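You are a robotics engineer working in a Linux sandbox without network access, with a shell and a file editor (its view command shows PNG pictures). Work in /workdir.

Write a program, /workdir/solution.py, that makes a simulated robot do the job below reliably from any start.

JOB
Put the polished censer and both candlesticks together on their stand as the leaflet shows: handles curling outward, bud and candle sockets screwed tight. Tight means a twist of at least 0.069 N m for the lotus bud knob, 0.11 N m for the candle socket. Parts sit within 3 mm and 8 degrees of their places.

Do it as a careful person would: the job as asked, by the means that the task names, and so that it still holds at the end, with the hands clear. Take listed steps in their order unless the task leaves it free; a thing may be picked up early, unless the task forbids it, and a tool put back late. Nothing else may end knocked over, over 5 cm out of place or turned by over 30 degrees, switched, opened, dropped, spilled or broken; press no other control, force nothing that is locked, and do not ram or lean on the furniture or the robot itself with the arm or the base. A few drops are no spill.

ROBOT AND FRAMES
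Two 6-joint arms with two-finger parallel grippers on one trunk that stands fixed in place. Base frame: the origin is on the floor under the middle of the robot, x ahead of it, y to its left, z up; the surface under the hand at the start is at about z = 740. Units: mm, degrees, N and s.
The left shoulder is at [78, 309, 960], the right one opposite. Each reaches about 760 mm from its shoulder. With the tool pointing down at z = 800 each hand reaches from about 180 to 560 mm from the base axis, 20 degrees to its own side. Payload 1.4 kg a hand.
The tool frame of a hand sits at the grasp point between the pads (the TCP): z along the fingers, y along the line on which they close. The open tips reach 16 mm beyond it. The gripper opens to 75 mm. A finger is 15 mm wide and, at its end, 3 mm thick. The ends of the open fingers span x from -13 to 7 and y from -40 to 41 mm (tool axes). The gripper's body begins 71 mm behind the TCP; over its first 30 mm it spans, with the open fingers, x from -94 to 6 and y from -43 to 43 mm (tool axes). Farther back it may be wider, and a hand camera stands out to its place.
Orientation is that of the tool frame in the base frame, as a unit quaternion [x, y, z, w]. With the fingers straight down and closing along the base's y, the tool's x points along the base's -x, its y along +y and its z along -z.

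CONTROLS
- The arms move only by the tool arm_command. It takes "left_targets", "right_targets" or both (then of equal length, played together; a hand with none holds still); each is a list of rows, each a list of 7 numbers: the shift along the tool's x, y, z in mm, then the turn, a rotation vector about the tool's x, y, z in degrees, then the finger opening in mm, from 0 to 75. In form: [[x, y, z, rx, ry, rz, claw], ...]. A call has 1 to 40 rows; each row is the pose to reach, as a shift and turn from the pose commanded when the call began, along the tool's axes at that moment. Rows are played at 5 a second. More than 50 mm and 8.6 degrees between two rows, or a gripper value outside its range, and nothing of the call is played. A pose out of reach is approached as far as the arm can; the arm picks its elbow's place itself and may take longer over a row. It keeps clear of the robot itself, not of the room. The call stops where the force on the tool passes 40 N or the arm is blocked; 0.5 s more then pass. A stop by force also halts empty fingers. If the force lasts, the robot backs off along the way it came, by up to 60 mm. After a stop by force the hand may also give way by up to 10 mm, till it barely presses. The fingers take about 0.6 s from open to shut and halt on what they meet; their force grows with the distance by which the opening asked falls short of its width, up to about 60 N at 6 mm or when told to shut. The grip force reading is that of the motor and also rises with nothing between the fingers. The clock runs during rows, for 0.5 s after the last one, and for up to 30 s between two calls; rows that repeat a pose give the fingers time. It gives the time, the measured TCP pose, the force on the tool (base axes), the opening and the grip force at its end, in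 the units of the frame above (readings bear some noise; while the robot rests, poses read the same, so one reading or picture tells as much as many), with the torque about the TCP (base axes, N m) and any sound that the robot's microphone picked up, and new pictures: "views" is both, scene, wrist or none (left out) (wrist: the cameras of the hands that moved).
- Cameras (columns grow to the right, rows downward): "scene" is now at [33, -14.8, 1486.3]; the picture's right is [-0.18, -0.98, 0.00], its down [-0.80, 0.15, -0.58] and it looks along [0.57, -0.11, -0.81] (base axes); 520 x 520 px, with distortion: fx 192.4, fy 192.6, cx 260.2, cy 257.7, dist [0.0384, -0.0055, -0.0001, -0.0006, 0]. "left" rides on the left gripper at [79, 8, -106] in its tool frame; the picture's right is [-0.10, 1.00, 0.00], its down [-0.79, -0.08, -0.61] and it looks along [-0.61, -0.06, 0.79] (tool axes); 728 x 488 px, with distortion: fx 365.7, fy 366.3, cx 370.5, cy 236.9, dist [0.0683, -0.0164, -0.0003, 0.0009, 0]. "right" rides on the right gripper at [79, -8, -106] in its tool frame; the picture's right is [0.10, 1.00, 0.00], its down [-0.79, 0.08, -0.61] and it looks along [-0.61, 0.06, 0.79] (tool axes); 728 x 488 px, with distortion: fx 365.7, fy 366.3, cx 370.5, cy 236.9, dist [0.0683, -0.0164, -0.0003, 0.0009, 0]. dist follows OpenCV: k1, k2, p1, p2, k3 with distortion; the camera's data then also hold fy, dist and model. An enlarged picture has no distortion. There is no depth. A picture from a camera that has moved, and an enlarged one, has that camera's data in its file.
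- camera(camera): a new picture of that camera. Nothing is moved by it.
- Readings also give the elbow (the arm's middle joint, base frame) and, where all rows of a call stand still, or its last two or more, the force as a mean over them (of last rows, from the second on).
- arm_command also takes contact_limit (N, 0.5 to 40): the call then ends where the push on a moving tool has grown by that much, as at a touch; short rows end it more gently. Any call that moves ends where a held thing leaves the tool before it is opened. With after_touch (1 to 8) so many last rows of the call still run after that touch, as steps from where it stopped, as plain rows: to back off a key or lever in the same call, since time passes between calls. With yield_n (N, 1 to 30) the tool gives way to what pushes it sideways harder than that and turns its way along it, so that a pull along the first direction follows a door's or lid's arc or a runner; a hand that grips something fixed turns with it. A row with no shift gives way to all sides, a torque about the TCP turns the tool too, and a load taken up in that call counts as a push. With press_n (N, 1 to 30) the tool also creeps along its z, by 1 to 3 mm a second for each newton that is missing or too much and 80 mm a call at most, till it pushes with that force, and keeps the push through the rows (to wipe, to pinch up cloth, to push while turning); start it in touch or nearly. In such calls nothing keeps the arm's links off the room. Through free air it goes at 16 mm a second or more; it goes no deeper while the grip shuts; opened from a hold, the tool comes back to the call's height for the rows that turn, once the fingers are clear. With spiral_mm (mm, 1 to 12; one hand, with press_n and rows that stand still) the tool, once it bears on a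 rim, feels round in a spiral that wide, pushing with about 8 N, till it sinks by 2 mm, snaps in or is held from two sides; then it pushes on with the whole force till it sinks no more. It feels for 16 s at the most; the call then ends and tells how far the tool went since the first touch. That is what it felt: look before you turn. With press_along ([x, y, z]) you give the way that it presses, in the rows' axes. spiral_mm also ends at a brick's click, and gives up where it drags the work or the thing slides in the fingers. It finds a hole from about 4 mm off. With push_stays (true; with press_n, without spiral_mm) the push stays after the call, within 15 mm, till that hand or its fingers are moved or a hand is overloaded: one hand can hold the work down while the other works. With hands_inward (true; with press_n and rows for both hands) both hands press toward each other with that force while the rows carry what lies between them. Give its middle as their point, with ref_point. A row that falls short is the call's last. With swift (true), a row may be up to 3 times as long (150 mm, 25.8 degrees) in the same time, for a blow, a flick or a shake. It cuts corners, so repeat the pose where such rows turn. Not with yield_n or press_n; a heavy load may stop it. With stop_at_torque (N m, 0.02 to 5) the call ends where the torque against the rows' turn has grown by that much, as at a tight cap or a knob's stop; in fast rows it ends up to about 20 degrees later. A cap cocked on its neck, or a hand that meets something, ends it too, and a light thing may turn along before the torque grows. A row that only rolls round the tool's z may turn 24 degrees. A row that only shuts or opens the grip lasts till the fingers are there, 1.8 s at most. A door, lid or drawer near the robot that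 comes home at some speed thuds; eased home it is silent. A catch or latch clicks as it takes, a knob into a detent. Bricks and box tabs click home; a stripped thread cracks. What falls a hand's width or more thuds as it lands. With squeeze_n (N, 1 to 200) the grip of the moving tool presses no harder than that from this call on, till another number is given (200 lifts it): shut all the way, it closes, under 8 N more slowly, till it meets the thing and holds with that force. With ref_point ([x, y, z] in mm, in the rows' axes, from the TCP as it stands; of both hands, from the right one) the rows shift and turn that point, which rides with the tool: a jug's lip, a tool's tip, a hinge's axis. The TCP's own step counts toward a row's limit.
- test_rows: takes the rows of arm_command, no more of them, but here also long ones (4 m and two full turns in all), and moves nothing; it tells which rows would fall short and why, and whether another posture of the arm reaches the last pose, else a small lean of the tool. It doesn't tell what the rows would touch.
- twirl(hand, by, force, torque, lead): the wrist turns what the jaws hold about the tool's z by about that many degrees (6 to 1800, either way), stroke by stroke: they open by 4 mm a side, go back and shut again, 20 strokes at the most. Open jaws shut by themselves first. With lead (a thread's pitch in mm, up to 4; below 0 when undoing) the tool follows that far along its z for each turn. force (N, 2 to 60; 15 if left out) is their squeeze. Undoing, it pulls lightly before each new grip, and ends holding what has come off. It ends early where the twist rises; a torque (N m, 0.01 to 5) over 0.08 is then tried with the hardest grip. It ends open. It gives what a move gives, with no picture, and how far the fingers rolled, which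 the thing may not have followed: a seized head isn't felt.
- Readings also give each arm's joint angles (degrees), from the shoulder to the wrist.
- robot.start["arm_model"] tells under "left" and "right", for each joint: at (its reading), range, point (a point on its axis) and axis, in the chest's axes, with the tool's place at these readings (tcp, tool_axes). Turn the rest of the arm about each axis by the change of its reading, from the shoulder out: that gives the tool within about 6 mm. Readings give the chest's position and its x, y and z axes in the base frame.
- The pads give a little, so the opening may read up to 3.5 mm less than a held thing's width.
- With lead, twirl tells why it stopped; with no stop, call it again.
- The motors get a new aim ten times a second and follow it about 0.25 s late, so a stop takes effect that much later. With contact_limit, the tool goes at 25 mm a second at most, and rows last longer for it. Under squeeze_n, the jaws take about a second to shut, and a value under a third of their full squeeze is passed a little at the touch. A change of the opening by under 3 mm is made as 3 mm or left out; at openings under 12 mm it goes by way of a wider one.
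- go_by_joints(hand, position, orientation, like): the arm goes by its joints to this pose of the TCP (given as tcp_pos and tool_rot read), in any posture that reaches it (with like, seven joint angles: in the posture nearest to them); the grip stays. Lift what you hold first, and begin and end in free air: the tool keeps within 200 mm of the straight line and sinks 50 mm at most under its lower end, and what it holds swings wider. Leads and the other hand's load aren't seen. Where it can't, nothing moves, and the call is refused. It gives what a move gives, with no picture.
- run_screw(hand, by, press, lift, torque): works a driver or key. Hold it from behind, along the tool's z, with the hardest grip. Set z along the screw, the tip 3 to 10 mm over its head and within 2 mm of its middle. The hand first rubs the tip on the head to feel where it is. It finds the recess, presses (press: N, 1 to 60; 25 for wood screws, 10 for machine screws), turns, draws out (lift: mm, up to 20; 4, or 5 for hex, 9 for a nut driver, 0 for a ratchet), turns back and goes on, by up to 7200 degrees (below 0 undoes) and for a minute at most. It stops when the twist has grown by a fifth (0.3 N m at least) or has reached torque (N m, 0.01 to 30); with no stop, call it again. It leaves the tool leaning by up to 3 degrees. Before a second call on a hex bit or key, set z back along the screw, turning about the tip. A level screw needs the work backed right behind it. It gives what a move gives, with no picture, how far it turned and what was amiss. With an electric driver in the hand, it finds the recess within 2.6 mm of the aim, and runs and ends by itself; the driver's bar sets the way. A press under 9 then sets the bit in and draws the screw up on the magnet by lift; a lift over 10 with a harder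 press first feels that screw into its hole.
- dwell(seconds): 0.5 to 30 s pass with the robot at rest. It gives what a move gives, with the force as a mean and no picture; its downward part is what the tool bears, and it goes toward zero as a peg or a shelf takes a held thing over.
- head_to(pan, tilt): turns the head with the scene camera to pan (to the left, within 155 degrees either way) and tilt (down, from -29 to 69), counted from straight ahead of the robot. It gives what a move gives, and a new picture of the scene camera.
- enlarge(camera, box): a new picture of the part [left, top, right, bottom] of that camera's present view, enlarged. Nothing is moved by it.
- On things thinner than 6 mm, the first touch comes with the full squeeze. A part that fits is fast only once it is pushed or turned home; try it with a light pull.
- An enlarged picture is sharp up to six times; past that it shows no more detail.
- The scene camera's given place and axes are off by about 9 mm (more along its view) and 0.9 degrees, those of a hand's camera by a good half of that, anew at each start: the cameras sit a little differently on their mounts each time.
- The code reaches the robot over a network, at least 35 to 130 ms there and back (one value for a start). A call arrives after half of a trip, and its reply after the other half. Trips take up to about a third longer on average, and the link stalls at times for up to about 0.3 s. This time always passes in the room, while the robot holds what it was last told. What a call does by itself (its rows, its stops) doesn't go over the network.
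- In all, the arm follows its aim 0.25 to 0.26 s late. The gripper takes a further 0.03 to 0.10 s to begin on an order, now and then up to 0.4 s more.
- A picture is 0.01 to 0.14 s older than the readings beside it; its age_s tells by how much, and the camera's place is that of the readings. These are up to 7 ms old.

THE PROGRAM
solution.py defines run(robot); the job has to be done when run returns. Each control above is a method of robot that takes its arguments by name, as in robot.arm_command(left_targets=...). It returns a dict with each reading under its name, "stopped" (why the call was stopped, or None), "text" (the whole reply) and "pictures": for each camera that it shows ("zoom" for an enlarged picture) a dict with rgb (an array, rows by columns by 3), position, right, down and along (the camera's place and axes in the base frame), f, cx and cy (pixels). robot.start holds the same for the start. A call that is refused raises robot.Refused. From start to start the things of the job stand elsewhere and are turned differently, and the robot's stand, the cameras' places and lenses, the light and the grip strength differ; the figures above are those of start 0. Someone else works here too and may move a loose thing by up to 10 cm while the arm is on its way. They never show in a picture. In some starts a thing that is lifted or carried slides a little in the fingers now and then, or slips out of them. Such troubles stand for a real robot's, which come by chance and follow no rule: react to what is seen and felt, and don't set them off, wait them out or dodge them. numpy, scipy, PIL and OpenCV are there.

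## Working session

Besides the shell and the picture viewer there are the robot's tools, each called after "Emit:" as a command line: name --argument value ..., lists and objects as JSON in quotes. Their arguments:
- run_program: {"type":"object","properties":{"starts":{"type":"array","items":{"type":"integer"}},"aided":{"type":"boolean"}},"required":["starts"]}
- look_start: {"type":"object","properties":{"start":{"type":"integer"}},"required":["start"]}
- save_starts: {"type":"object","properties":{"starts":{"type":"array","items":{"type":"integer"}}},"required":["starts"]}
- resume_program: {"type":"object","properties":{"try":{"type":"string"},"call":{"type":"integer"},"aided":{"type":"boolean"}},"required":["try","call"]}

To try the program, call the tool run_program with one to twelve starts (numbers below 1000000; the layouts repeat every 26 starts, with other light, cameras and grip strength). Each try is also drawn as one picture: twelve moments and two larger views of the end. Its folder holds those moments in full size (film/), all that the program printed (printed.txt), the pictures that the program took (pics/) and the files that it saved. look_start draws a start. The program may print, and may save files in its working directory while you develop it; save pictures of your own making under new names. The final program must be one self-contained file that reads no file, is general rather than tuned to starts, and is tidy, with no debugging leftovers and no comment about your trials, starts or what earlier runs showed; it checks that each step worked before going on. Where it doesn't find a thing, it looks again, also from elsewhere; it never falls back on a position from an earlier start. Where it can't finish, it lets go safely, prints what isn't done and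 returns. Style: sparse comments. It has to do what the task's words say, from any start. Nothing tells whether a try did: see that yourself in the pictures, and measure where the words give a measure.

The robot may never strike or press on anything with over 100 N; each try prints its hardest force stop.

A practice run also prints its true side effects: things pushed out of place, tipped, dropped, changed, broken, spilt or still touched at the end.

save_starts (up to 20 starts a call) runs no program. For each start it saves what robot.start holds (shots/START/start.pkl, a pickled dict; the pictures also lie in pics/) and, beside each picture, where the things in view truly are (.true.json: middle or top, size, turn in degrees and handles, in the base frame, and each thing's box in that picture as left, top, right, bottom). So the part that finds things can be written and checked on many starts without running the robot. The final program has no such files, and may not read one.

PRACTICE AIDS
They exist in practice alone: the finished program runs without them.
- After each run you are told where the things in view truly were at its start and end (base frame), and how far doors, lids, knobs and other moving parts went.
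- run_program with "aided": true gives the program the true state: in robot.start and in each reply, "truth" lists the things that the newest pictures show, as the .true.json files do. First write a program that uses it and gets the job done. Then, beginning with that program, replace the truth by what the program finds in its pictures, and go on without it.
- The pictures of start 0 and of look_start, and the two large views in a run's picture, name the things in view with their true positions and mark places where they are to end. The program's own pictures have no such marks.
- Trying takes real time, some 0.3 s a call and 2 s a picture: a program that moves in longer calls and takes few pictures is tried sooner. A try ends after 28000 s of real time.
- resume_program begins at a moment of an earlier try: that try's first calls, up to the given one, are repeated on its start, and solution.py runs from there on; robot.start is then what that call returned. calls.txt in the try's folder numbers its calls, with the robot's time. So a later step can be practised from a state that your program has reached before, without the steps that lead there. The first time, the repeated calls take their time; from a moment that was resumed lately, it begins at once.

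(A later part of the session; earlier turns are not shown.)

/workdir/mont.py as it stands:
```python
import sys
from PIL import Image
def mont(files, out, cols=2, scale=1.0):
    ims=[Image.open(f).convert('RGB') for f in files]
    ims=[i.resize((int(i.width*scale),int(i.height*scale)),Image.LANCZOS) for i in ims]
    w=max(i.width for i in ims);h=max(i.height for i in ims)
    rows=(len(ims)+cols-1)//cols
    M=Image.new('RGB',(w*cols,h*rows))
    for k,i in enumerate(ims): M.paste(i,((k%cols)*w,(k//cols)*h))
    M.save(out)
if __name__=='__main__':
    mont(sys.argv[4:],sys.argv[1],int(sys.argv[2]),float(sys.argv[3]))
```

```bash
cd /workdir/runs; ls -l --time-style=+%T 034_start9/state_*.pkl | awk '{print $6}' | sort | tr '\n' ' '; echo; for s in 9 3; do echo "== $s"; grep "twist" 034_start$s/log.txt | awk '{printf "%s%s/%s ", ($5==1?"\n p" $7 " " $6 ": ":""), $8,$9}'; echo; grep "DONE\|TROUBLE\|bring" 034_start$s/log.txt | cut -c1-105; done
```

```text
22:52:04 22:52:52 22:54:01 22:55:18 23:04:39 23:20:32 23:22:59 23:25:45 23:29:07 23:56:21 
== 9

 p16.95 156: 0.26/0.09 0.20/0.13 0.21/0.10 0.29/0.12 0.19/0.07 0.20/0.09 0.16/0.10 0.29/0.18 0.20/0.11 0.21/0.09 0.18/0.05 0.25/0.10 0.13/0.07 0.38/0.26 0.33/0.24 
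 p19.16 156: 0.25/0.08 0.27/0.11 0.20/0.08 0.26/0.13 0.23/0.05 0.25/0.09 0.25/0.07 0.26/0.07 0.45/0.32 0.46/0.36 
 p20 156: 0.24/0.06 0.27/0.05 0.18/0.09 0.25/0.13 0.24/0.08 0.24/0.10 0.17/0.11 0.23/0.10 0.48/0.37 0.44/0.28 
[32 49s c12] bring plinth left 0.75 [565.36 152.26 750.94] False
[59 90s c15] DONE plinth 0.79 0.82 dz 0.17 sc 0.78 [([407.0, 67.0, 769.0], 100.0, 0)]
[59 90s c15] bring bowl right 0.41 [ 307.93 -362.84  774.39] False
[96 143s c20] DONE bowl 0.62 0.47 dz -0.21 sc 0.64 [([406.0, 67.0, 807.0], 100.0, 0)]
[96 143s c20] bring lid right 0.26 [ 400.14 -217.01  758.26] False
[98 148s c20] TROUBLE the lid is not where it was [([438.0, -283.0, 758.0], -112.0, 0)]
[108 153s c22] bring lid right 0.58 [ 420.59 -277.62  758.35] False
[151 210s c25] DONE lid 0.55 0.39 dz 0.42 sc 0.58 [([407.0, 68.0, 854.0], -72.0, 0)]
[151 210s c29] bring bud left 17.90 [554.66  69.44 750.2 ] True
[173 252s c33] bring bud right 11.24 [298.66 -60.15 750.  ] True
[192 293s c36] bring bud left 0.10 [296.75 -31.59 755.25] False
[309 640s c41] DONE bud 0.50 0.55 dz 0.36 sc 0.53 [([407.0, 69.0, 879.0], -139.0, 0)]
[309 640s c41] bring handle left 0.28 [530.31 317.23 778.79] False
[434 800s c51] TROUBLE the handle does not go in [([549.0, 364.0, 779.0], -1.0, 0), ([413.0, 24.0, 877.0]
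[483 856s c54] bring handle left 0.26 [528.56 316.17 778.56] False
[580 981s c62] DONE handle 0.63 0.88 dz 2.33 sc 0.66 [([549.0, 364.0, 779.0], -1.0, 0), ([415.0, 15.0, 84
[580 981s c62] bring handle left 6.96 [532.76 373.75 778.72] True
[673 1091s c67] TROUBLE the handle does not go in [([537.0, 312.0, 811.0], 91.0, 8), ([415.0, 15.0, 843.0
[720 1143s c70] bring handle left 7.97 [526.95 369.13 778.73] True
[762 1200s c72] DONE handle 0.64 0.90 dz 2.31 sc 0.69 [([536.0, 316.0, 779.0], 90.0, 0), ([415.0, 15.0, 8
[762 1200s c72] bring handle left 2.08 [517.63 323.64 777.82] False
[793 1245s c76] DONE handle 0.57 -0.01 dz 0.91 sc 0.57 [([398.0, 120.0, 843.0], 99.0, 0), ([415.0, 15.0, 
[793 1245s c76] bring foot right 0.11 [ 491.48 -297.01  794.44] False
[834 1304s c81] DONE foot 0.75 0.51 dz 0.40 sc 0.77 [([309.0, 387.0, 794.0], -98.0, 0), ([425.0, -46.0, 8
[834 1304s c81] bring foot left 0.13 [289.34 393.95 794.46] False
[881 1370s c86] DONE foot 0.73 0.71 dz 0.45 sc 0.74 [([387.0, 180.0, 812.0], -166.0, 0), ([425.0, -46.0, 
[881 1370s c86] bring stem left 0.53 [389.99 432.43 767.64] False
[909 1412s c89] DONE stem 0.67 0.36 dz 0.00 sc 0.68 [([424.0, -46.0, 819.0], -9.0, 0), ([681.0, -209.0, 7
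[909 1412s c89] bring stem right 3.41 [ 664.84 -203.91  767.64] False
[967 1496s c92] DONE stem 0.69 0.81 dz -0.00 sc 0.72 [([424.0, -46.0, 819.0], -9.0, 0), ([387.0, 180.0, 8
[967 1496s c92] bring dish left 0.25 [390.77 354.08 747.05] False
[1019 1568s c96] DONE dish 0.75 0.56 dz 0.11 sc 0.77 [([424.0, -46.0, 853.0], -170.0, 0), ([585.0, -142.0
[1019 1568s c96] bring dish right 2.46 [ 568.88 -136.6   746.48] False
[1065 1633s c99] DONE dish 0.75 0.59 dz 0.10 sc 0.75 [([424.0, -46.0, 853.0], -170.0, 0), ([387.0, 181.0,
[1065 1633s c106] bring socket left 16.10 [254.17 -91.25 751.75] True
[1086 1684s c113] bring socket right 10.39 [297.31 -89.36 751.7 ] True
[1111 1737s c115] bring socket right 0.11 [296.15 -90.63 755.  ] False
[1218 1998s c122] DONE socket 0.18 0.12 dz 2.57 sc 0.65 [([288.0, 170.0, 751.0], 17.0, 87), ([426.0, -47.
[1218 1998s c126] bring socket left 16.99 [268.45 177.39 751.75] True
[1238 2038s c132] bring socket left 10.33 [325.85 299.33 751.7 ] True
[1258 2073s c133] bring socket left 0.10 [321.59 299.46 755.  ] False
[1407 2399s c149] DONE socket 0.57 0.19 dz 0.56 sc 0.62 [([387.0, 182.0, 872.0], 147.0, 0), ([426.0, -47.
== 3

 p20 156: 0.25/0.07 0.25/0.08 0.23/0.09 0.28/0.10 0.25/0.07 0.27/0.08 0.29/0.07 0.22/0.08 0.31/0.10 0.24/0.07 0.27/0.10 0.27/0.05 0.30/0.11 0.46/0.27 0.47/0.30 
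 p16.93 156: 0.22/0.07 0.18/0.05 0.15/0.08 0.19/0.09 0.18/0.07 0.20/0.06 0.20/0.08 0.16/0.05 0.40/0.28 0.37/0.29 
 p20 156: 0.29/0.09 0.28/0.10 0.25/0.02 0.33/0.08 0.26/0.07 0.28/0.07 0.33/0.04 0.28/0.07 0.55/0.31 0.50/0.31 
[32 48s c25] bring stem left 5.24 [354.26 338.55 767.53] True
[52 91s c33] bring plinth left 6.43 [331.89 103.23 751.08] True
[75 129s c41] bring stand right 8.85 [ 551.26 -106.61  752.48] True
[96 167s c43] bring plinth left 0.59 [448.85 390.58 751.02] False
[133 217s c46] DONE plinth 0.70 0.72 dz 0.12 sc 0.70 [([371.0, 165.0, 769.0], 97.0, 0)]
[133 217s c46] bring bowl right 2.45 [ 650.77 -376.93  774.58] False
[167 267s c52] DONE bowl 0.56 0.35 dz 0.05 sc 0.57 [([371.0, 165.0, 807.0], -83.0, 0)]
[167 267s c52] bring lid left 0.03 [354.72 -70.26 758.32] False
[209 326s c56] DONE lid 0.61 0.38 dz 0.56 sc 0.64 [([372.0, 165.0, 854.0], -59.0, 0)]
[209 326s c59] bring bud left 12.19 [ 419.35 -142.49  750.09] True
[222 345s c61] TROUBLE the bud cannot be set down as it is held [([428.0, -132.0, 776.0], -124.0, 90)]
[241 366s c66] bring bud right 11.69 [356.7  -86.74 749.99] True
[265 410s c67] bring bud left 0.14 [358.05 -89.94 755.25] False
[366 740s c73] DONE bud 0.46 0.42 dz -0.05 sc 0.46 [([371.0, 165.0, 879.0], -24.0, 0)]
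[366 740s c73] bring handle left 0.63 [477.93 285.65 778.93] False
[438 831s c80] DONE handle 0.58 0.83 dz 0.15 sc 0.58 [([377.0, 113.0, 843.0], -83.0, 0), ([501.0, 236.0, 
[438 831s c80] bring handle left 2.36 [488.41 230.69 779.34] False
[529 937s c89] TROUBLE the handle does not go in [([377.0, 113.0, 843.0], -83.0, 0), ([362.0, 217.0, 872.
[566 977s c91] bring handle left 2.75 [473.78 286.01 778.04] False
[600 1023s c94] DONE handle 0.55 0.65 dz 1.25 sc 0.57 [([377.0, 113.0, 843.0], -83.0, 0), ([364.0, 219.0,
[600 1023s c94] bring foot left 0.69 [550.27 389.31 794.32] False
[652 1090s c98] DONE foot 0.76 0.73 dz 0.09 sc 0.76 [([384.0, 50.0, 812.0], 117.0, 0), ([614.0, -498.0, 7
[652 1090s c100] bring foot right 8.45 [ 605.33 -505.36  794.5 ] True
[674 1129s c101] bring foot left 0.21 [359.27 -89.3  794.25] False
[718 1194s c106] DONE foot 0.73 0.65 dz 0.56 sc 0.75 [([384.0, 50.0, 812.0], 117.0, 0), ([358.0, 279.0, 8
[718 1194s c106] bring stem left 0.03 [356.83 386.72 767.96] False
[746 1234s c109] DONE stem 0.64 0.40 dz -0.21 sc 0.67 [([383.0, 50.0, 819.0], 153.0, 0), ([335.0, -199.0,
[746 1234s c109] bring stem left 1.15 [ 323.41 -208.98  767.82] False
[800 1305s c114] DONE stem 0.65 0.56 dz 0.14 sc 0.67 [([383.0, 50.0, 819.0], 153.0, 0), ([358.0, 278.0, 8
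[800 1305s c114] bring dish right 0.08 [ 430.33 -359.17  746.5 ] False
[851 1370s c120] DONE dish 0.68 0.48 dz 0.19 sc 0.70 [([666.0, 244.0, 746.0], 3.0, 0), ([383.0, 51.0, 853
[851 1370s c120] bring dish left 2.64 [652.47 238.78 746.39] False
[888 1423s c125] DONE dish 0.74 0.62 dz 0.14 sc 0.74 [([359.0, 279.0, 853.0], -21.0, 0), ([383.0, 51.0, 8
[888 1423s c131] bring socket right 13.06 [ 417.98 -278.2   751.77] True
[909 1462s c132] bring socket right 0.27 [ 388.66 -268.57  755.  ] False
[980 1677s c137] DONE socket 0.64 0.28 dz -0.17 sc 0.64 [([485.0, 155.0, 751.0], 1.0, 87), ([383.0, 50.0,
[980 1677s c140] bring socket left 16.44 [472.01 146.27 751.36] True
[1003 1718s c144] bring socket right 11.60 [537.37  88.75 751.7 ] True
[1023 1757s c146] bring socket left 0.11 [360.95 -61.43 755.  ] False
[1119 2017s c152] DONE socket 0.61 0.08 dz 0.53 sc 0.65 [([359.0, 279.0, 872.0], -155.0, 0), ([383.0, 50.
```

```bash
cd /workdir/runs && for s in 14 11; do echo "== $s"; grep "twist" 034_start$s/log.txt | awk '{printf "%s%s/%s ", ($5==1?"\n p" $7 " " $6 ": ":""), $8,$9}'; echo; grep "DONE\|TROUBLE\|bring\|survey" 034_start$s/log.txt | cut -c1-150; done
```

```text
== 14

 p14.44 156: 0.15/0.08 0.27/0.11 0.18/0.10 0.30/0.10 0.23/0.08 0.17/0.11 0.38/0.11 0.24/0.10 0.22/0.08 0.17/0.08 0.20/0.12 0.28/0.10 0.17/0.07 0.35/0.27 0.31/0.26 0.36/0.26 0.35/0.24 
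[13 10s c6] survey gone [] new ['leaf', 'bloc', 'stan', 'hand', 'hand', 'sock', 'dish', 'foot', 'dish', 'stem', 'foot', 'bud', 'sock', 'stem', 'bowl',
[32 49s c13] bring plinth left 0.48 [337.32 190.21 751.02] False
[85 117s c17] DONE plinth 0.72 0.77 dz 0.16 sc 0.73 [([435.0, 0.0, 769.0], -90.0, 0)]
[85 117s c17] bring bowl right 0.27 [ 342.47 -314.94  774.44] False
[88 127s c18] TROUBLE the bowl is not where it was [([326.0, -247.0, 774.0], 103.0, 0)]
[98 133s c19] survey gone [] new [] missing []
[98 133s c19] bring bowl right 0.16 [ 349.9  -244.34  774.51] False
[151 198s c25] DONE bowl 0.66 0.43 dz 0.14 sc 0.66 [([434.0, 0.0, 807.0], 91.0, 0)]
[151 198s c25] bring lid right 0.05 [332.25 -15.95 758.24] False
[177 231s c29] DONE lid 0.67 0.49 dz 0.53 sc 0.70 [([435.0, 0.0, 854.0], 76.0, 0)]
[177 231s c32] bring bud right 11.60 [ 453.15 -341.02  750.07] True
[181 243s c32] TROUBLE the bud is not where it was [([426.0, -342.0, 750.0], -39.0, 90)]
[191 248s c34] survey gone [('bud', np.float64(0.21), np.float64(0.11))] new ['bud'] missing []
[191 248s c37] bring bud right 11.58 [ 451.63 -340.18  750.  ] True
[209 280s c38] bring bud right 0.19 [ 385.54 -329.41  755.25] False
[221 295s c39] TROUBLE the bud has left the fingers [([376.0, -335.0, 755.0], -48.0, 0)]
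[235 305s c41] survey gone [] new ['bud'] missing []
[235 305s c41] bring bud right 0.48 [ 401.44 -332.37  755.25] False
[372 688s c48] DONE bud 0.42 0.35 dz -0.07 sc 0.44 [([434.0, 1.0, 879.0], 162.0, 0)]
[372 688s c48] bring handle left 7.95 [502.83 321.63 778.75] True
[426 762s c54] DONE handle 0.55 0.05 dz 1.32 sc 0.57 [([476.0, 372.0, 779.0], 3.0, 0), ([436.0, 34.0, 843.0], -91.0, 0)]
[426 762s c54] bring handle right 1.67 [459.79  39.02 843.63] False
[493 852s c62] DONE handle 0.62 0.01 dz -0.38 sc 0.64 [([476.0, 372.0, 779.0], 3.0, 0), ([434.0, -54.0, 843.0], -91.0, 0)]
[493 852s c62] bring handle left 7.56 [498.47 379.87 778.57] True
[705 1097s c75] TROUBLE the handle does not go in [([472.0, 306.0, 793.0], -88.0, 21), ([434.0, -54.0, 843.0], -91.0, 0)]
[876 1285s c89] survey gone [] new [] missing ['handle']
[886 1306s c93] TROUBLE no handle is within reach [([468.0, 353.0, 777.0], -88.0, 94), ([434.0, -54.0, 843.0], -91.0, 0)]
[896 1312s c94] survey gone [('handle', np.float64(0.04), np.float64(0.0))] new [] missing ['handle']
[910 1341s c100] TROUBLE no handle is within reach [([468.0, 353.0, 777.0], -88.0, 94), ([434.0, -54.0, 843.0], -91.0, 0)]
[920 1346s c102] survey gone [('handle', np.float64(0.01), np.float64(0.0))] new [] missing ['handle']
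[922 1353s c103] TROUBLE no handle is within reach [([468.0, 353.0, 777.0], -88.0, 94), ([434.0, -54.0, 843.0], -91.0, 0)]
[932 1359s c105] survey gone [('handle', np.float64(0.07), np.float64(-0.1))] new [] missing ['handle']
[940 1375s c108] TROUBLE no handle is within reach [([468.0, 353.0, 777.0], -88.0, 94), ([434.0, -54.0, 843.0], -91.0, 0)]
[950 1380s c109] survey gone [('handle', np.float64(0.07), np.float64(0.0))] new [] missing ['handle']
[985 1455s c121] TROUBLE a handle cannot be found [([468.0, 353.0, 777.0], -88.0, 94), ([434.0, -54.0, 843.0], -91.0, 0)]
[995 1459s c122] survey gone [] new [] missing ['handle']
[1001 1470s c125] TROUBLE no handle is within reach [([468.0, 353.0, 777.0], -88.0, 94), ([434.0, -54.0, 843.0], -91.0, 0)]
[1011 1476s c127] survey gone [('handle', np.float64(0.07), np.float64(0.0))] new [] missing ['handle']
[1044 1540s c136] TROUBLE a handle cannot be found [([468.0, 353.0, 777.0], -88.0, 94), ([434.0, -54.0, 843.0], -91.0, 0)]
[1054 1544s c138] survey gone [] new [] missing ['handle']
== 11

 p17.33 156: 0.21/0.10 0.15/0.08 0.24/0.12 0.27/0.10 0.21/0.07 0.23/0.11 0.19/0.06 0.21/0.07 0.23/0.10 0.21/0.08 0.25/0.08 0.21/0.11 0.17/0.09 0.34/0.25 0.41/0.27 
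[13 9s c6] survey gone [] new ['leaf', 'bloc', 'stan', 'hand', 'hand', 'bowl', 'sock', 'foot', 'stem', 'dish', 'bud', 'dish', 'sock', 'stem', 'foot', 
[32 49s c25] bring lid right 5.55 [ 305.41 -109.85  758.33] True
[45 78s c27] TROUBLE the lid has left the fingers [([298.0, 46.0, 751.0], -74.0, 0)]
[59 90s c28] survey gone [] new ['lid'] missing []
[59 90s c40] bring lid right 5.58 [314.68 -99.82 758.3 ] True
[81 134s c52] bring stand left 4.23 [435.81 -13.22 752.53] True
[114 189s c56] bring plinth right 0.35 [308.15  37.66 751.09] False
[154 241s c59] DONE plinth 0.66 0.65 dz 0.09 sc 0.66 [([398.0, 30.0, 769.0], -108.0, 0)]
[154 241s c59] bring bowl right 2.09 [ 672.19 -356.6   774.42] False
[174 266s c59] TROUBLE the bowl has left the fingers [([669.0, -348.0, 774.0], 176.0, 0)]
[188 278s c61] survey gone [] new ['bowl'] missing []
[188 278s c61] bring bowl right 2.42 [ 679.56 -358.37  774.4 ] False
[225 326s c64] DONE bowl 0.62 0.54 dz 0.25 sc 0.64 [([399.0, 31.0, 807.0], -108.0, 0)]
[225 326s c64] bring lid right 0.04 [ 327.87 -240.61  758.3 ] False
[272 386s c70] DONE lid 0.60 0.45 dz 0.30 sc 0.62 [([400.0, 31.0, 854.0], 20.0, 0)]
[272 386s c73] bring bud right 18.80 [534.64  -9.13 750.24] True
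[295 425s c78] bring bud right 11.56 [ 356.14 -416.67  750.  ] True
[319 463s c80] bring bud right 0.18 [ 357.33 -416.75  755.25] False
[401 560s c92] TROUBLE the bud does not go in [([400.0, 31.0, 900.0], 15.0, 5)]
[422 583s c95] survey gone [] new [] missing []
[422 583s c95] bring bud right 0.74 [509.88 -30.97 755.26] False
[556 960s c101] DONE bud 0.36 0.54 dz 1.25 sc 0.46 [([400.0, 30.0, 879.0], 161.0, 0)]
[556 960s c101] bring handle left 1.11 [503.42 325.59 778.42] False
[572 986s c103] TROUBLE the handle cannot be put there as it is held [([517.0, 376.0, 779.0], -36.0, 0), ([480.0, 330.0, 797.0], -34.0, 2)]
[636 1055s c107] survey gone [] new [] missing []
[636 1055s c107] bring handle left 1.10 [494.77 322.3  778.59] False
[650 1075s c109] TROUBLE the handle cannot be put there as it is held [([513.0, 373.0, 779.0], -37.0, 0), ([472.0, 327.0, 798.0], -38.0, 2)]
[864 1316s c124] survey gone [] new ['hand'] missing []
[864 1316s c124] bring handle left 1.53 [527.87 364.31 778.64] False
[875 1332s c126] TROUBLE the handle cannot be put there as it is held [([505.0, 370.0, 797.0], -38.0, 2), ([549.0, 256.0, 743.0], -138.0, 90)]
[1085 1572s c139] survey gone [] new [] missing ['handle']
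[1118 1639s c149] TROUBLE a handle cannot be found [([501.0, 248.0, 755.0], 110.0, 85), ([549.0, 256.0, 743.0], -138.0, 90)]
[1128 1644s c151] survey gone [] new [] missing ['handle']
[1150 1689s c158] TROUBLE the left arm did not get to its goal [([501.0, 248.0, 755.0], 110.0, 85), ([549.0, 256.0, 743.0], -138.0, 90)]
[1160 1696s c160] survey gone [] new [] missing ['handle']
[1195 1767s c171] TROUBLE a handle cannot be found [([501.0, 248.0, 755.0], 110.0, 85), ([549.0, 256.0, 743.0], -138.0, 90)]
[1205 1772s c173] survey gone [] new [] missing ['handle']
[1221 1809s c185] TROUBLE no handle is within reach [([501.0, 248.0, 755.0], 110.0, 85), ([549.0, 256.0, 743.0], -138.0, 90)]
[1231 1819s c186] survey gone [('handle', np.float64(0.1), np.float64(0.05))] new [] missing ['handle']
[1239 1836s c194] TROUBLE no handle is within reach [([501.0, 248.0, 755.0], 110.0, 85), ([549.0, 256.0, 743.0], -138.0, 90)]
[1249 1846s c196] survey gone [('handle', np.float64(0.06), np.float64(0.05))] new [] missing ['handle']
[1282 1922s c208] TROUBLE a handle cannot be found [([501.0, 248.0, 755.0], 110.0, 85), ([549.0, 256.0, 743.0], -138.0, 90)]
[1292 1927s c210] survey gone [] new [] missing ['handle']
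```

```bash
cd /workdir/runs && sed -n '/^\[309 .*bring/,/^\[434 /p' 034_start9/log.txt | grep -v " look " | cut -c1-150 | head -60; python ../mont.py /tmp/m.png 2 1 $(ls 034_start9/o03[2-5]*.jpg | sed -n '2p;4p;5p;6p')
```

```text
[309 640s c41] bring handle left 0.28 [530.31 317.23 778.79] False
[317 654s c42] picked handle [ 1.13  0.65  0.92 -0.09  0.95  0.92] 5.50 6
[319 656s c42] held handle 0.68/0.9 seen 185 gap 5.5 d [ 0.35 -0.22 -0.43  0.39  1.03  0.15]
[321 662s c42] held handle 0.65/0.9 seen 185 gap 5.5 d [ 0.    0.17 -0.06 -0.02  0.16  0.08]
[323 664s c43] held handle 0.67/0.9 seen 154 gap 5.5 d [-0.11  0.04 -0.01  0.06 -0.08  0.05]
[323 664s c43] over [ 0.03 -0.71  6.03  0.06 -0.16 -0.7 ]
[328 670s c43] held handle 0.63/0.9 seen 168 gap 5.5 d [-0.01  0.08 -0.02  0.02  0.11  0.07]
[328 670s c43] over [ 1.95 -0.48  5.97  0.29 -0.48 -0.44]
[329 672s c43] trimmed [ 0.    0.82  0.   -0.01  0.06  0.  ]
[332 675s c43] entry [-0.56  0.52 -2.05  0.92  0.32 -0.45]
[333 675s c44] held handle 0.67/0.4 seen 82 gap 5.5 d [-0.71 -0.06  3.91  0.09  9.07  0.06]
[333 675s c44] entry [ 0.48 -0.94 -4.71  9.55  2.22 -0.96]
[336 681s c44] seated [ 1.4  -5.86  6.19 -1.05 -0.33 -0.38]
[339 685s c44] held handle 0.78/0.7 seen 29 gap 5.5 d [-0.12 -0.    0.02  0.   -0.21 -0.  ]
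[339 685s c45] over [-1.3   0.57  4.17 -0.1   0.2  -0.22]
[353 701s c45] held handle 0.80/0.8 seen 29 gap 5.5 d [-0.1  -0.    0.02  0.   -0.19 -0.  ]
[353 701s c45] over [-0.11 -1.71  4.03 -0.84  0.15 -0.21]
[363 712s c46] held handle 0.81/0.9 seen 29 gap 5.5 d [-0.08 -0.    0.01  0.   -0.15 -0.  ]
[363 712s c46] over [ 1.55 -0.34  4.03 -0.62 -0.25 -0.08]
[370 722s c46] trimmed [0.   0.6  0.   0.02 0.05 0.  ]
[371 723s c46] entry [-0.39  1.09 -3.41 -0.03  0.54 -0.07]
[372 723s c46] held handle 0.82/0.9 seen 29 gap 5.5 d [-0.05 -0.    0.01  0.   -0.1  -0.  ]
[372 723s c46] entry [-0.29  0.29 -2.66 -0.35  0.56 -0.18]
[375 728s c46] seated [ 2.06 -7.69  4.78 -1.33 -0.34 -0.31]
[378 732s c47] held handle 0.80/0.8 seen 29 gap 5.5 d [-0.03 -0.    0.01  0.   -0.07 -0.  ]
[378 732s c47] over [-1.43  0.04  5.33 -0.12  0.1  -0.03]
[382 736s c47] held handle 0.82/0.8 seen 29 gap 5.5 d [-0.04 -0.    0.    0.   -0.06 -0.  ]
[382 736s c47] over [ 0.52 -1.49  5.79 -0.46 -0.35 -0.16]
[391 747s c47] trimmed [ 0.    0.78  0.   -0.01 -0.01  0.  ]
[392 749s c47] entry [-1.36  0.75 -4.39  0.2   0.68 -0.06]
[393 749s c48] held handle 0.82/0.9 seen 29 gap 5.5 d [-0.   -0.    0.01  0.   -0.03 -0.  ]
[393 749s c48] entry [-1.12 -0.51 -3.52  0.05  0.74 -0.05]
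[396 754s c48] seated [  1.58 -10.92   4.15  -1.71  -0.59  -0.72]
[399 757s c48] held handle 0.81/1.0 seen 29 gap 5.5 d [-0.04 -0.    0.    0.   -0.06 -0.  ]
[399 757s c48] over [-1.23 -1.14  6.56  0.04 -0.05 -0.36]
[403 762s c48] held handle 0.82/0.9 seen 29 gap 5.5 d [-0.    0.    0.   -0.   -0.01  0.  ]
[403 762s c48] over [ 1.64 -1.14  7.    0.12 -0.71 -0.31]
[403 762s c48] trimmed [ 0.    0.95  0.   -0.04  0.04  0.  ]
[404 764s c48] entry [-1.37  0.93 -4.55  1.01  0.48 -0.34]
[405 764s c49] held handle 0.81/0.9 seen 29 gap 5.5 d [-0.01 -0.    0.01  0.   -0.03 -0.  ]
[405 764s c49] entry [-1.06  0.84 -3.94  0.86  0.51 -0.29]
[408 768s c49] seated [  3.08 -10.55   3.8   -2.29  -0.24  -0.28]
[411 772s c49] held handle 0.83/1.0 seen 29 gap 5.5 d [-0.02  0.   -0.   -0.   -0.03  0.  ]
[411 772s c49] over [-0.88 -0.26  6.64  0.02  0.11 -0.25]
[421 784s c50] held handle 0.83/0.9 seen 29 gap 5.5 d [ 0.    0.   -0.01 -0.    0.01  0.  ]
[421 784s c50] over [ 0.36 -2.7   6.82 -0.5  -0.24 -0.44]
[427 790s c50] held handle 0.81/0.8 seen 29 gap 5.5 d [ 0.04 -0.    0.    0.    0.05 -0.  ]
[427 790s c50] over [ 1.95 -1.64  6.59 -0.14 -0.53 -0.26]
[428 792s c50] trimmed [ 0.    0.89  0.    0.01 -0.06  0.  ]
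[429 794s c50] entry [-1.37  0.62 -4.47  0.77  0.7  -0.28]
[430 794s c51] held handle 0.82/0.9 seen 29 gap 5.5 d [-0.01 -0.   -0.    0.   -0.02 -0.  ]
[430 794s c51] entry [-0.85  0.14 -3.69  0.62  0.71 -0.23]
[433 798s c51] seated [ 1.22 -7.42  4.59 -1.6   0.21 -0.17]
[434 800s c51] TROUBLE the handle does not go in [([549.0, 364.0, 779.0], -1.0, 0), ([413.0, 24.0, 877.0], -77.0, 9)]
```

View /tmp/m.png

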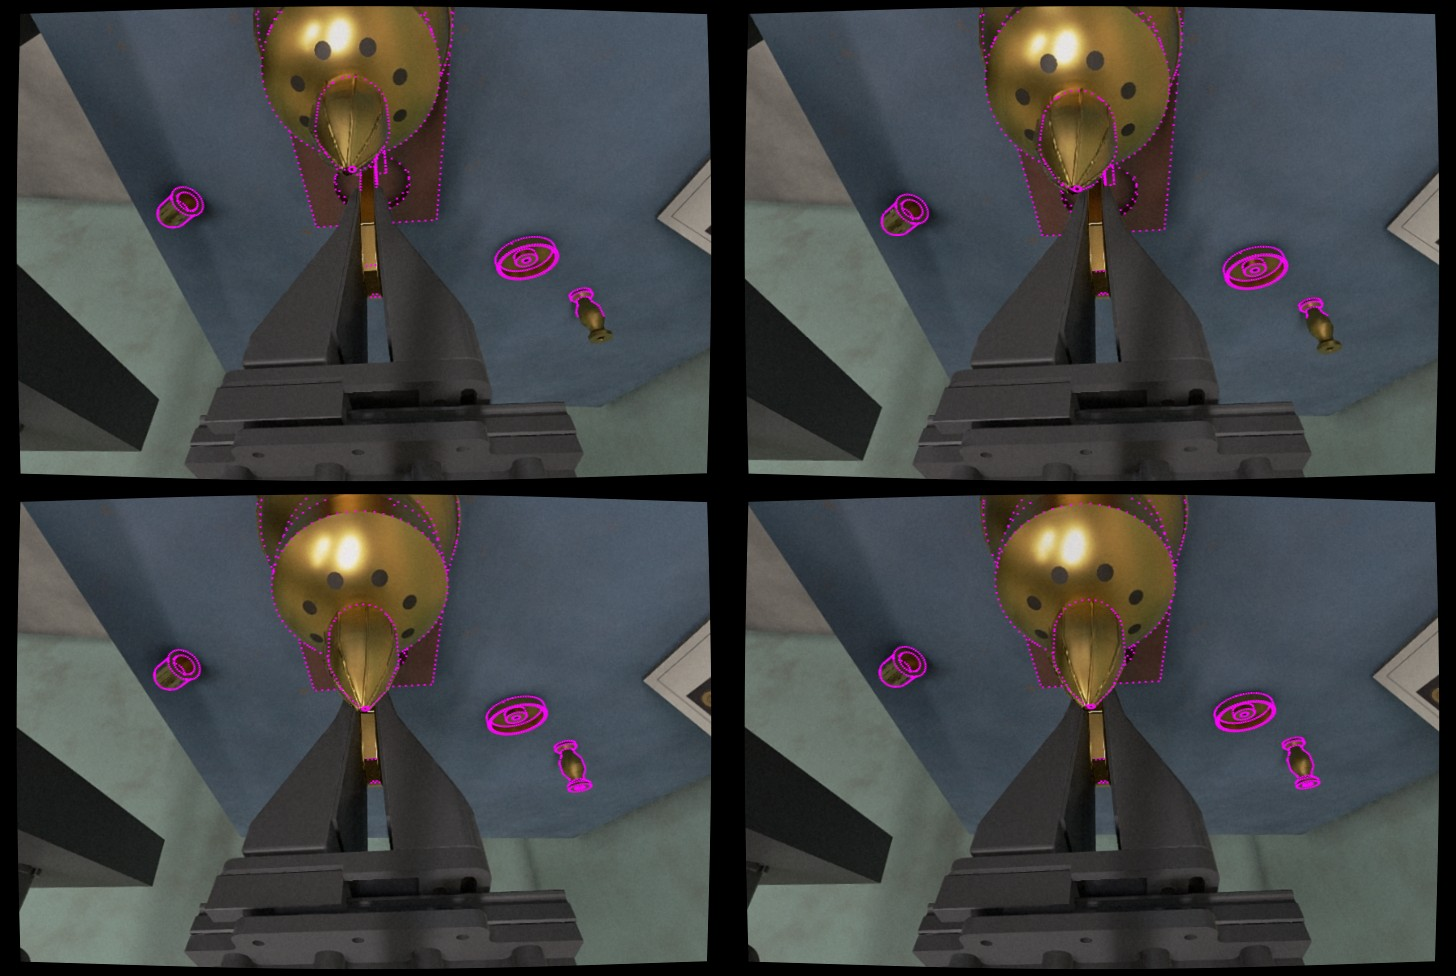

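```bash
cd /workdir && cat > dev/ins.py <<'E'
import sys,re
# condensed insertion attempts of one kind
kind=sys.argv[1]
for d in sys.argv[2:]:
    on=False;print('==',d);ent=[]
    for l in open(f'/workdir/runs/{d}/log.txt'):
        n=l.split()[0][1:];b=l.split(']',1)[1].strip()
        if b.startswith('bring'):
            on=b.split()[1]==kind
            if on: print('\n',n,b[:24],end=' :')
        if not on: continue
        v=lambda:[float(x) for x in re.findall(r'\[([^\[\]]*)\]',b)[0].split()]
        if b.startswith('held'):
            x=v()
            if max(map(abs,x[:3]))>1 or abs(x[4])>2.5: print(f' G({x[0]:.1f},{x[2]:.1f},{x[4]:.0f}|{b.split()[4]})',end='')
        if b.startswith('entry'):
            ent.append(v()[2])
            if len(ent)==2: print(f' e{ent[0]:.1f}/{ent[1]:.1f}',end='');ent=[]
        if b.startswith('seated'): print(f' s{v()[2]:.1f}',end='')
        if b.startswith('DONE'): print(' DONE',end='')
        if b.startswith('TROUBLE'): print(' T:'+b[12:35],end='')
    print()
E
python dev/ins.py handle 034_start9 034_start3 034_start14 034_start11 033_start12; python dev/ins.py bud 034_start11;  python dev/ins.py socket 034_start9 034_start3
```

```text
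== 034_start9

 309 bring handle left 0.28 [ : G(-0.7,3.9,9|82) e-2.0/-4.7 s6.2 e-3.4/-2.7 s4.8 e-4.4/-3.5 s4.2 e-4.5/-3.9 s3.8 e-4.5/-3.7 s4.6 T:handle does not go in [ e-3.5/-3.0 s0.8
 483 bring handle left 0.26 [ : G(0.8,-1.9,4|173) G(-4.1,5.7,2|29) e-4.3/-3.4 s6.7 e-4.8/-4.0 s6.6 e-4.6/-3.9 s6.5 e-3.3/-2.7 s1.5 DONE
 580 bring handle left 6.96 [ : G(1.1,-1.9,5|168) e-4.5/-3.8 s2.4 e-1.1/-0.3 e-1.1/-0.3 e-0.8/-0.2 e-0.8/-0.2 T:handle does not go in [ e-4.0/-3.3 s0.2
 720 bring handle left 7.97 [ : G(0.5,-1.3,3|174) e-3.0/-2.7 s1.7 DONE
 762 bring handle left 2.08 [ : G(-1.2,-0.3,-1|266) e-3.9/-3.6 s-0.8 DONE
== 034_start3

 366 bring handle left 0.63 [ : G(-5.4,6.2,-1|126) G(4.2,-2.0,9|72) e-4.0/-3.9 s5.1 e-3.9/-3.6 s1.1 DONE
 438 bring handle left 2.36 [ : G(1.6,0.2,2|193) G(-2.8,-0.3,-5|181) e-1.9/-1.2 e-1.6/-1.1 e-1.8/-1.1 e-1.5/-0.9 e-1.4/-0.9 T:handle does not go in [ e-6.3/-5.2 s0.8
 566 bring handle left 2.75 [ : G(0.8,-1.1,3|76) e-3.4/-3.1 s0.5 DONE
== 034_start14

 372 bring handle left 7.95 [ : G(2.2,-2.2,5|210) e-6.9/-7.0 s3.5 e-5.2/-5.1 s0.8 DONE
 426 bring handle right 1.67  : G(-1.6,-0.0,-2|222) G(-3.9,2.1,-2|169) e-2.8/-2.2 s9.2 e-2.3/-2.0 e-2.6/-2.0 s-1.8 DONE
 493 bring handle left 7.56 [ : G(-10.6,-0.2,-11|163) G(-3.6,-3.3,-8|181) e18.9/18.6 e18.7/18.7 e18.9/18.7 e18.9/18.8 e18.9/18.9 T:handle does not go in [ G(0.7,6.0,0|149) e14.1/14.1 e13.9/14.2 e14.3/14.3 e14.4/14.4 e14.2/14.4 T:andle is within reach [ T:andle is within reach [ T:andle is within reach [ T:andle is within reach [ T:ndle cannot be found [( T:andle is within reach [ T:ndle cannot be found [(
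== 034_start11

 556 bring handle left 1.11 [ : G(1.6,-0.1,2|140) T:handle cannot be put th e-7.6/-8.0 s-0.4
 636 bring handle left 1.10 [ : G(1.3,-0.2,2|148) T:handle cannot be put th G(2.3,-0.1,4|166) e1.1/1.4 e1.3/1.7 e1.5/1.9 e1.2/1.7 e1.3/1.9
 864 bring handle left 1.53 [ : G(1.5,0.4,3|131) T:handle cannot be put th G(2.4,0.9,5|139) e-0.0/0.3 e-7.2/-8.0 s2.6 e0.1/0.5 e-7.0/-7.2 s3.2 e-7.6/-7.8 s3.2 T:ndle cannot be found [( T:left arm did not get to T:ndle cannot be found [( T:andle is within reach [ T:andle is within reach [ T:ndle cannot be found [(
== 033_start12

 363 bring handle left 0.76 [ : G(1.3,-0.1,3|191) e-1.3/-1.0 e-5.0/-4.9 s-0.7 DONE
 423 bring handle left 1.83 [ : G(1.0,-0.3,2|188) T:handle cannot be put th T:andle is within reach T:andle is within reach T:andle is within reach T:andle is within reach T:andle is within reach
== 034_start11

 272 bring bud right 18.80 [5 : G(1.0,-2.1,1|209)
 295 bring bud right 11.56 [  : G(3.9,-2.9,8|150)
 319 bring bud right 0.18 [ 3 : G(2.2,-3.5,8|160) e1.6/2.5 e1.8/2.6 e1.8/2.7 e1.6/2.7 e2.2/2.9 T:bud does not go in [([4
 422 bring bud right 0.74 [50 : e-3.8/-3.4 DONE
== 034_start9

 1065 bring socket left 16.10  : G(-1.5,-0.3,0|487)
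 1086 bring socket right 10.39 :
 1111 bring socket right 0.11  : e-3.8/-3.1 DONE
 1218 bring socket left 16.99  :
 1238 bring socket left 10.33  :
 1258 bring socket left 0.10 [ : e0.1/0.4 e-0.1/0.2 e-0.7/-0.2 e-4.9/-4.7 DONE
== 034_start3

 888 bring socket right 13.06 : G(-2.0,2.7,-5|227)
 909 bring socket right 0.27  : e-4.2/-3.9 DONE
 980 bring socket left 16.44  : G(-1.0,-0.9,-0|215)
 1003 bring socket right 11.60 :
 1023 bring socket left 0.11 [ : e-4.8/-4.7 DONE
```

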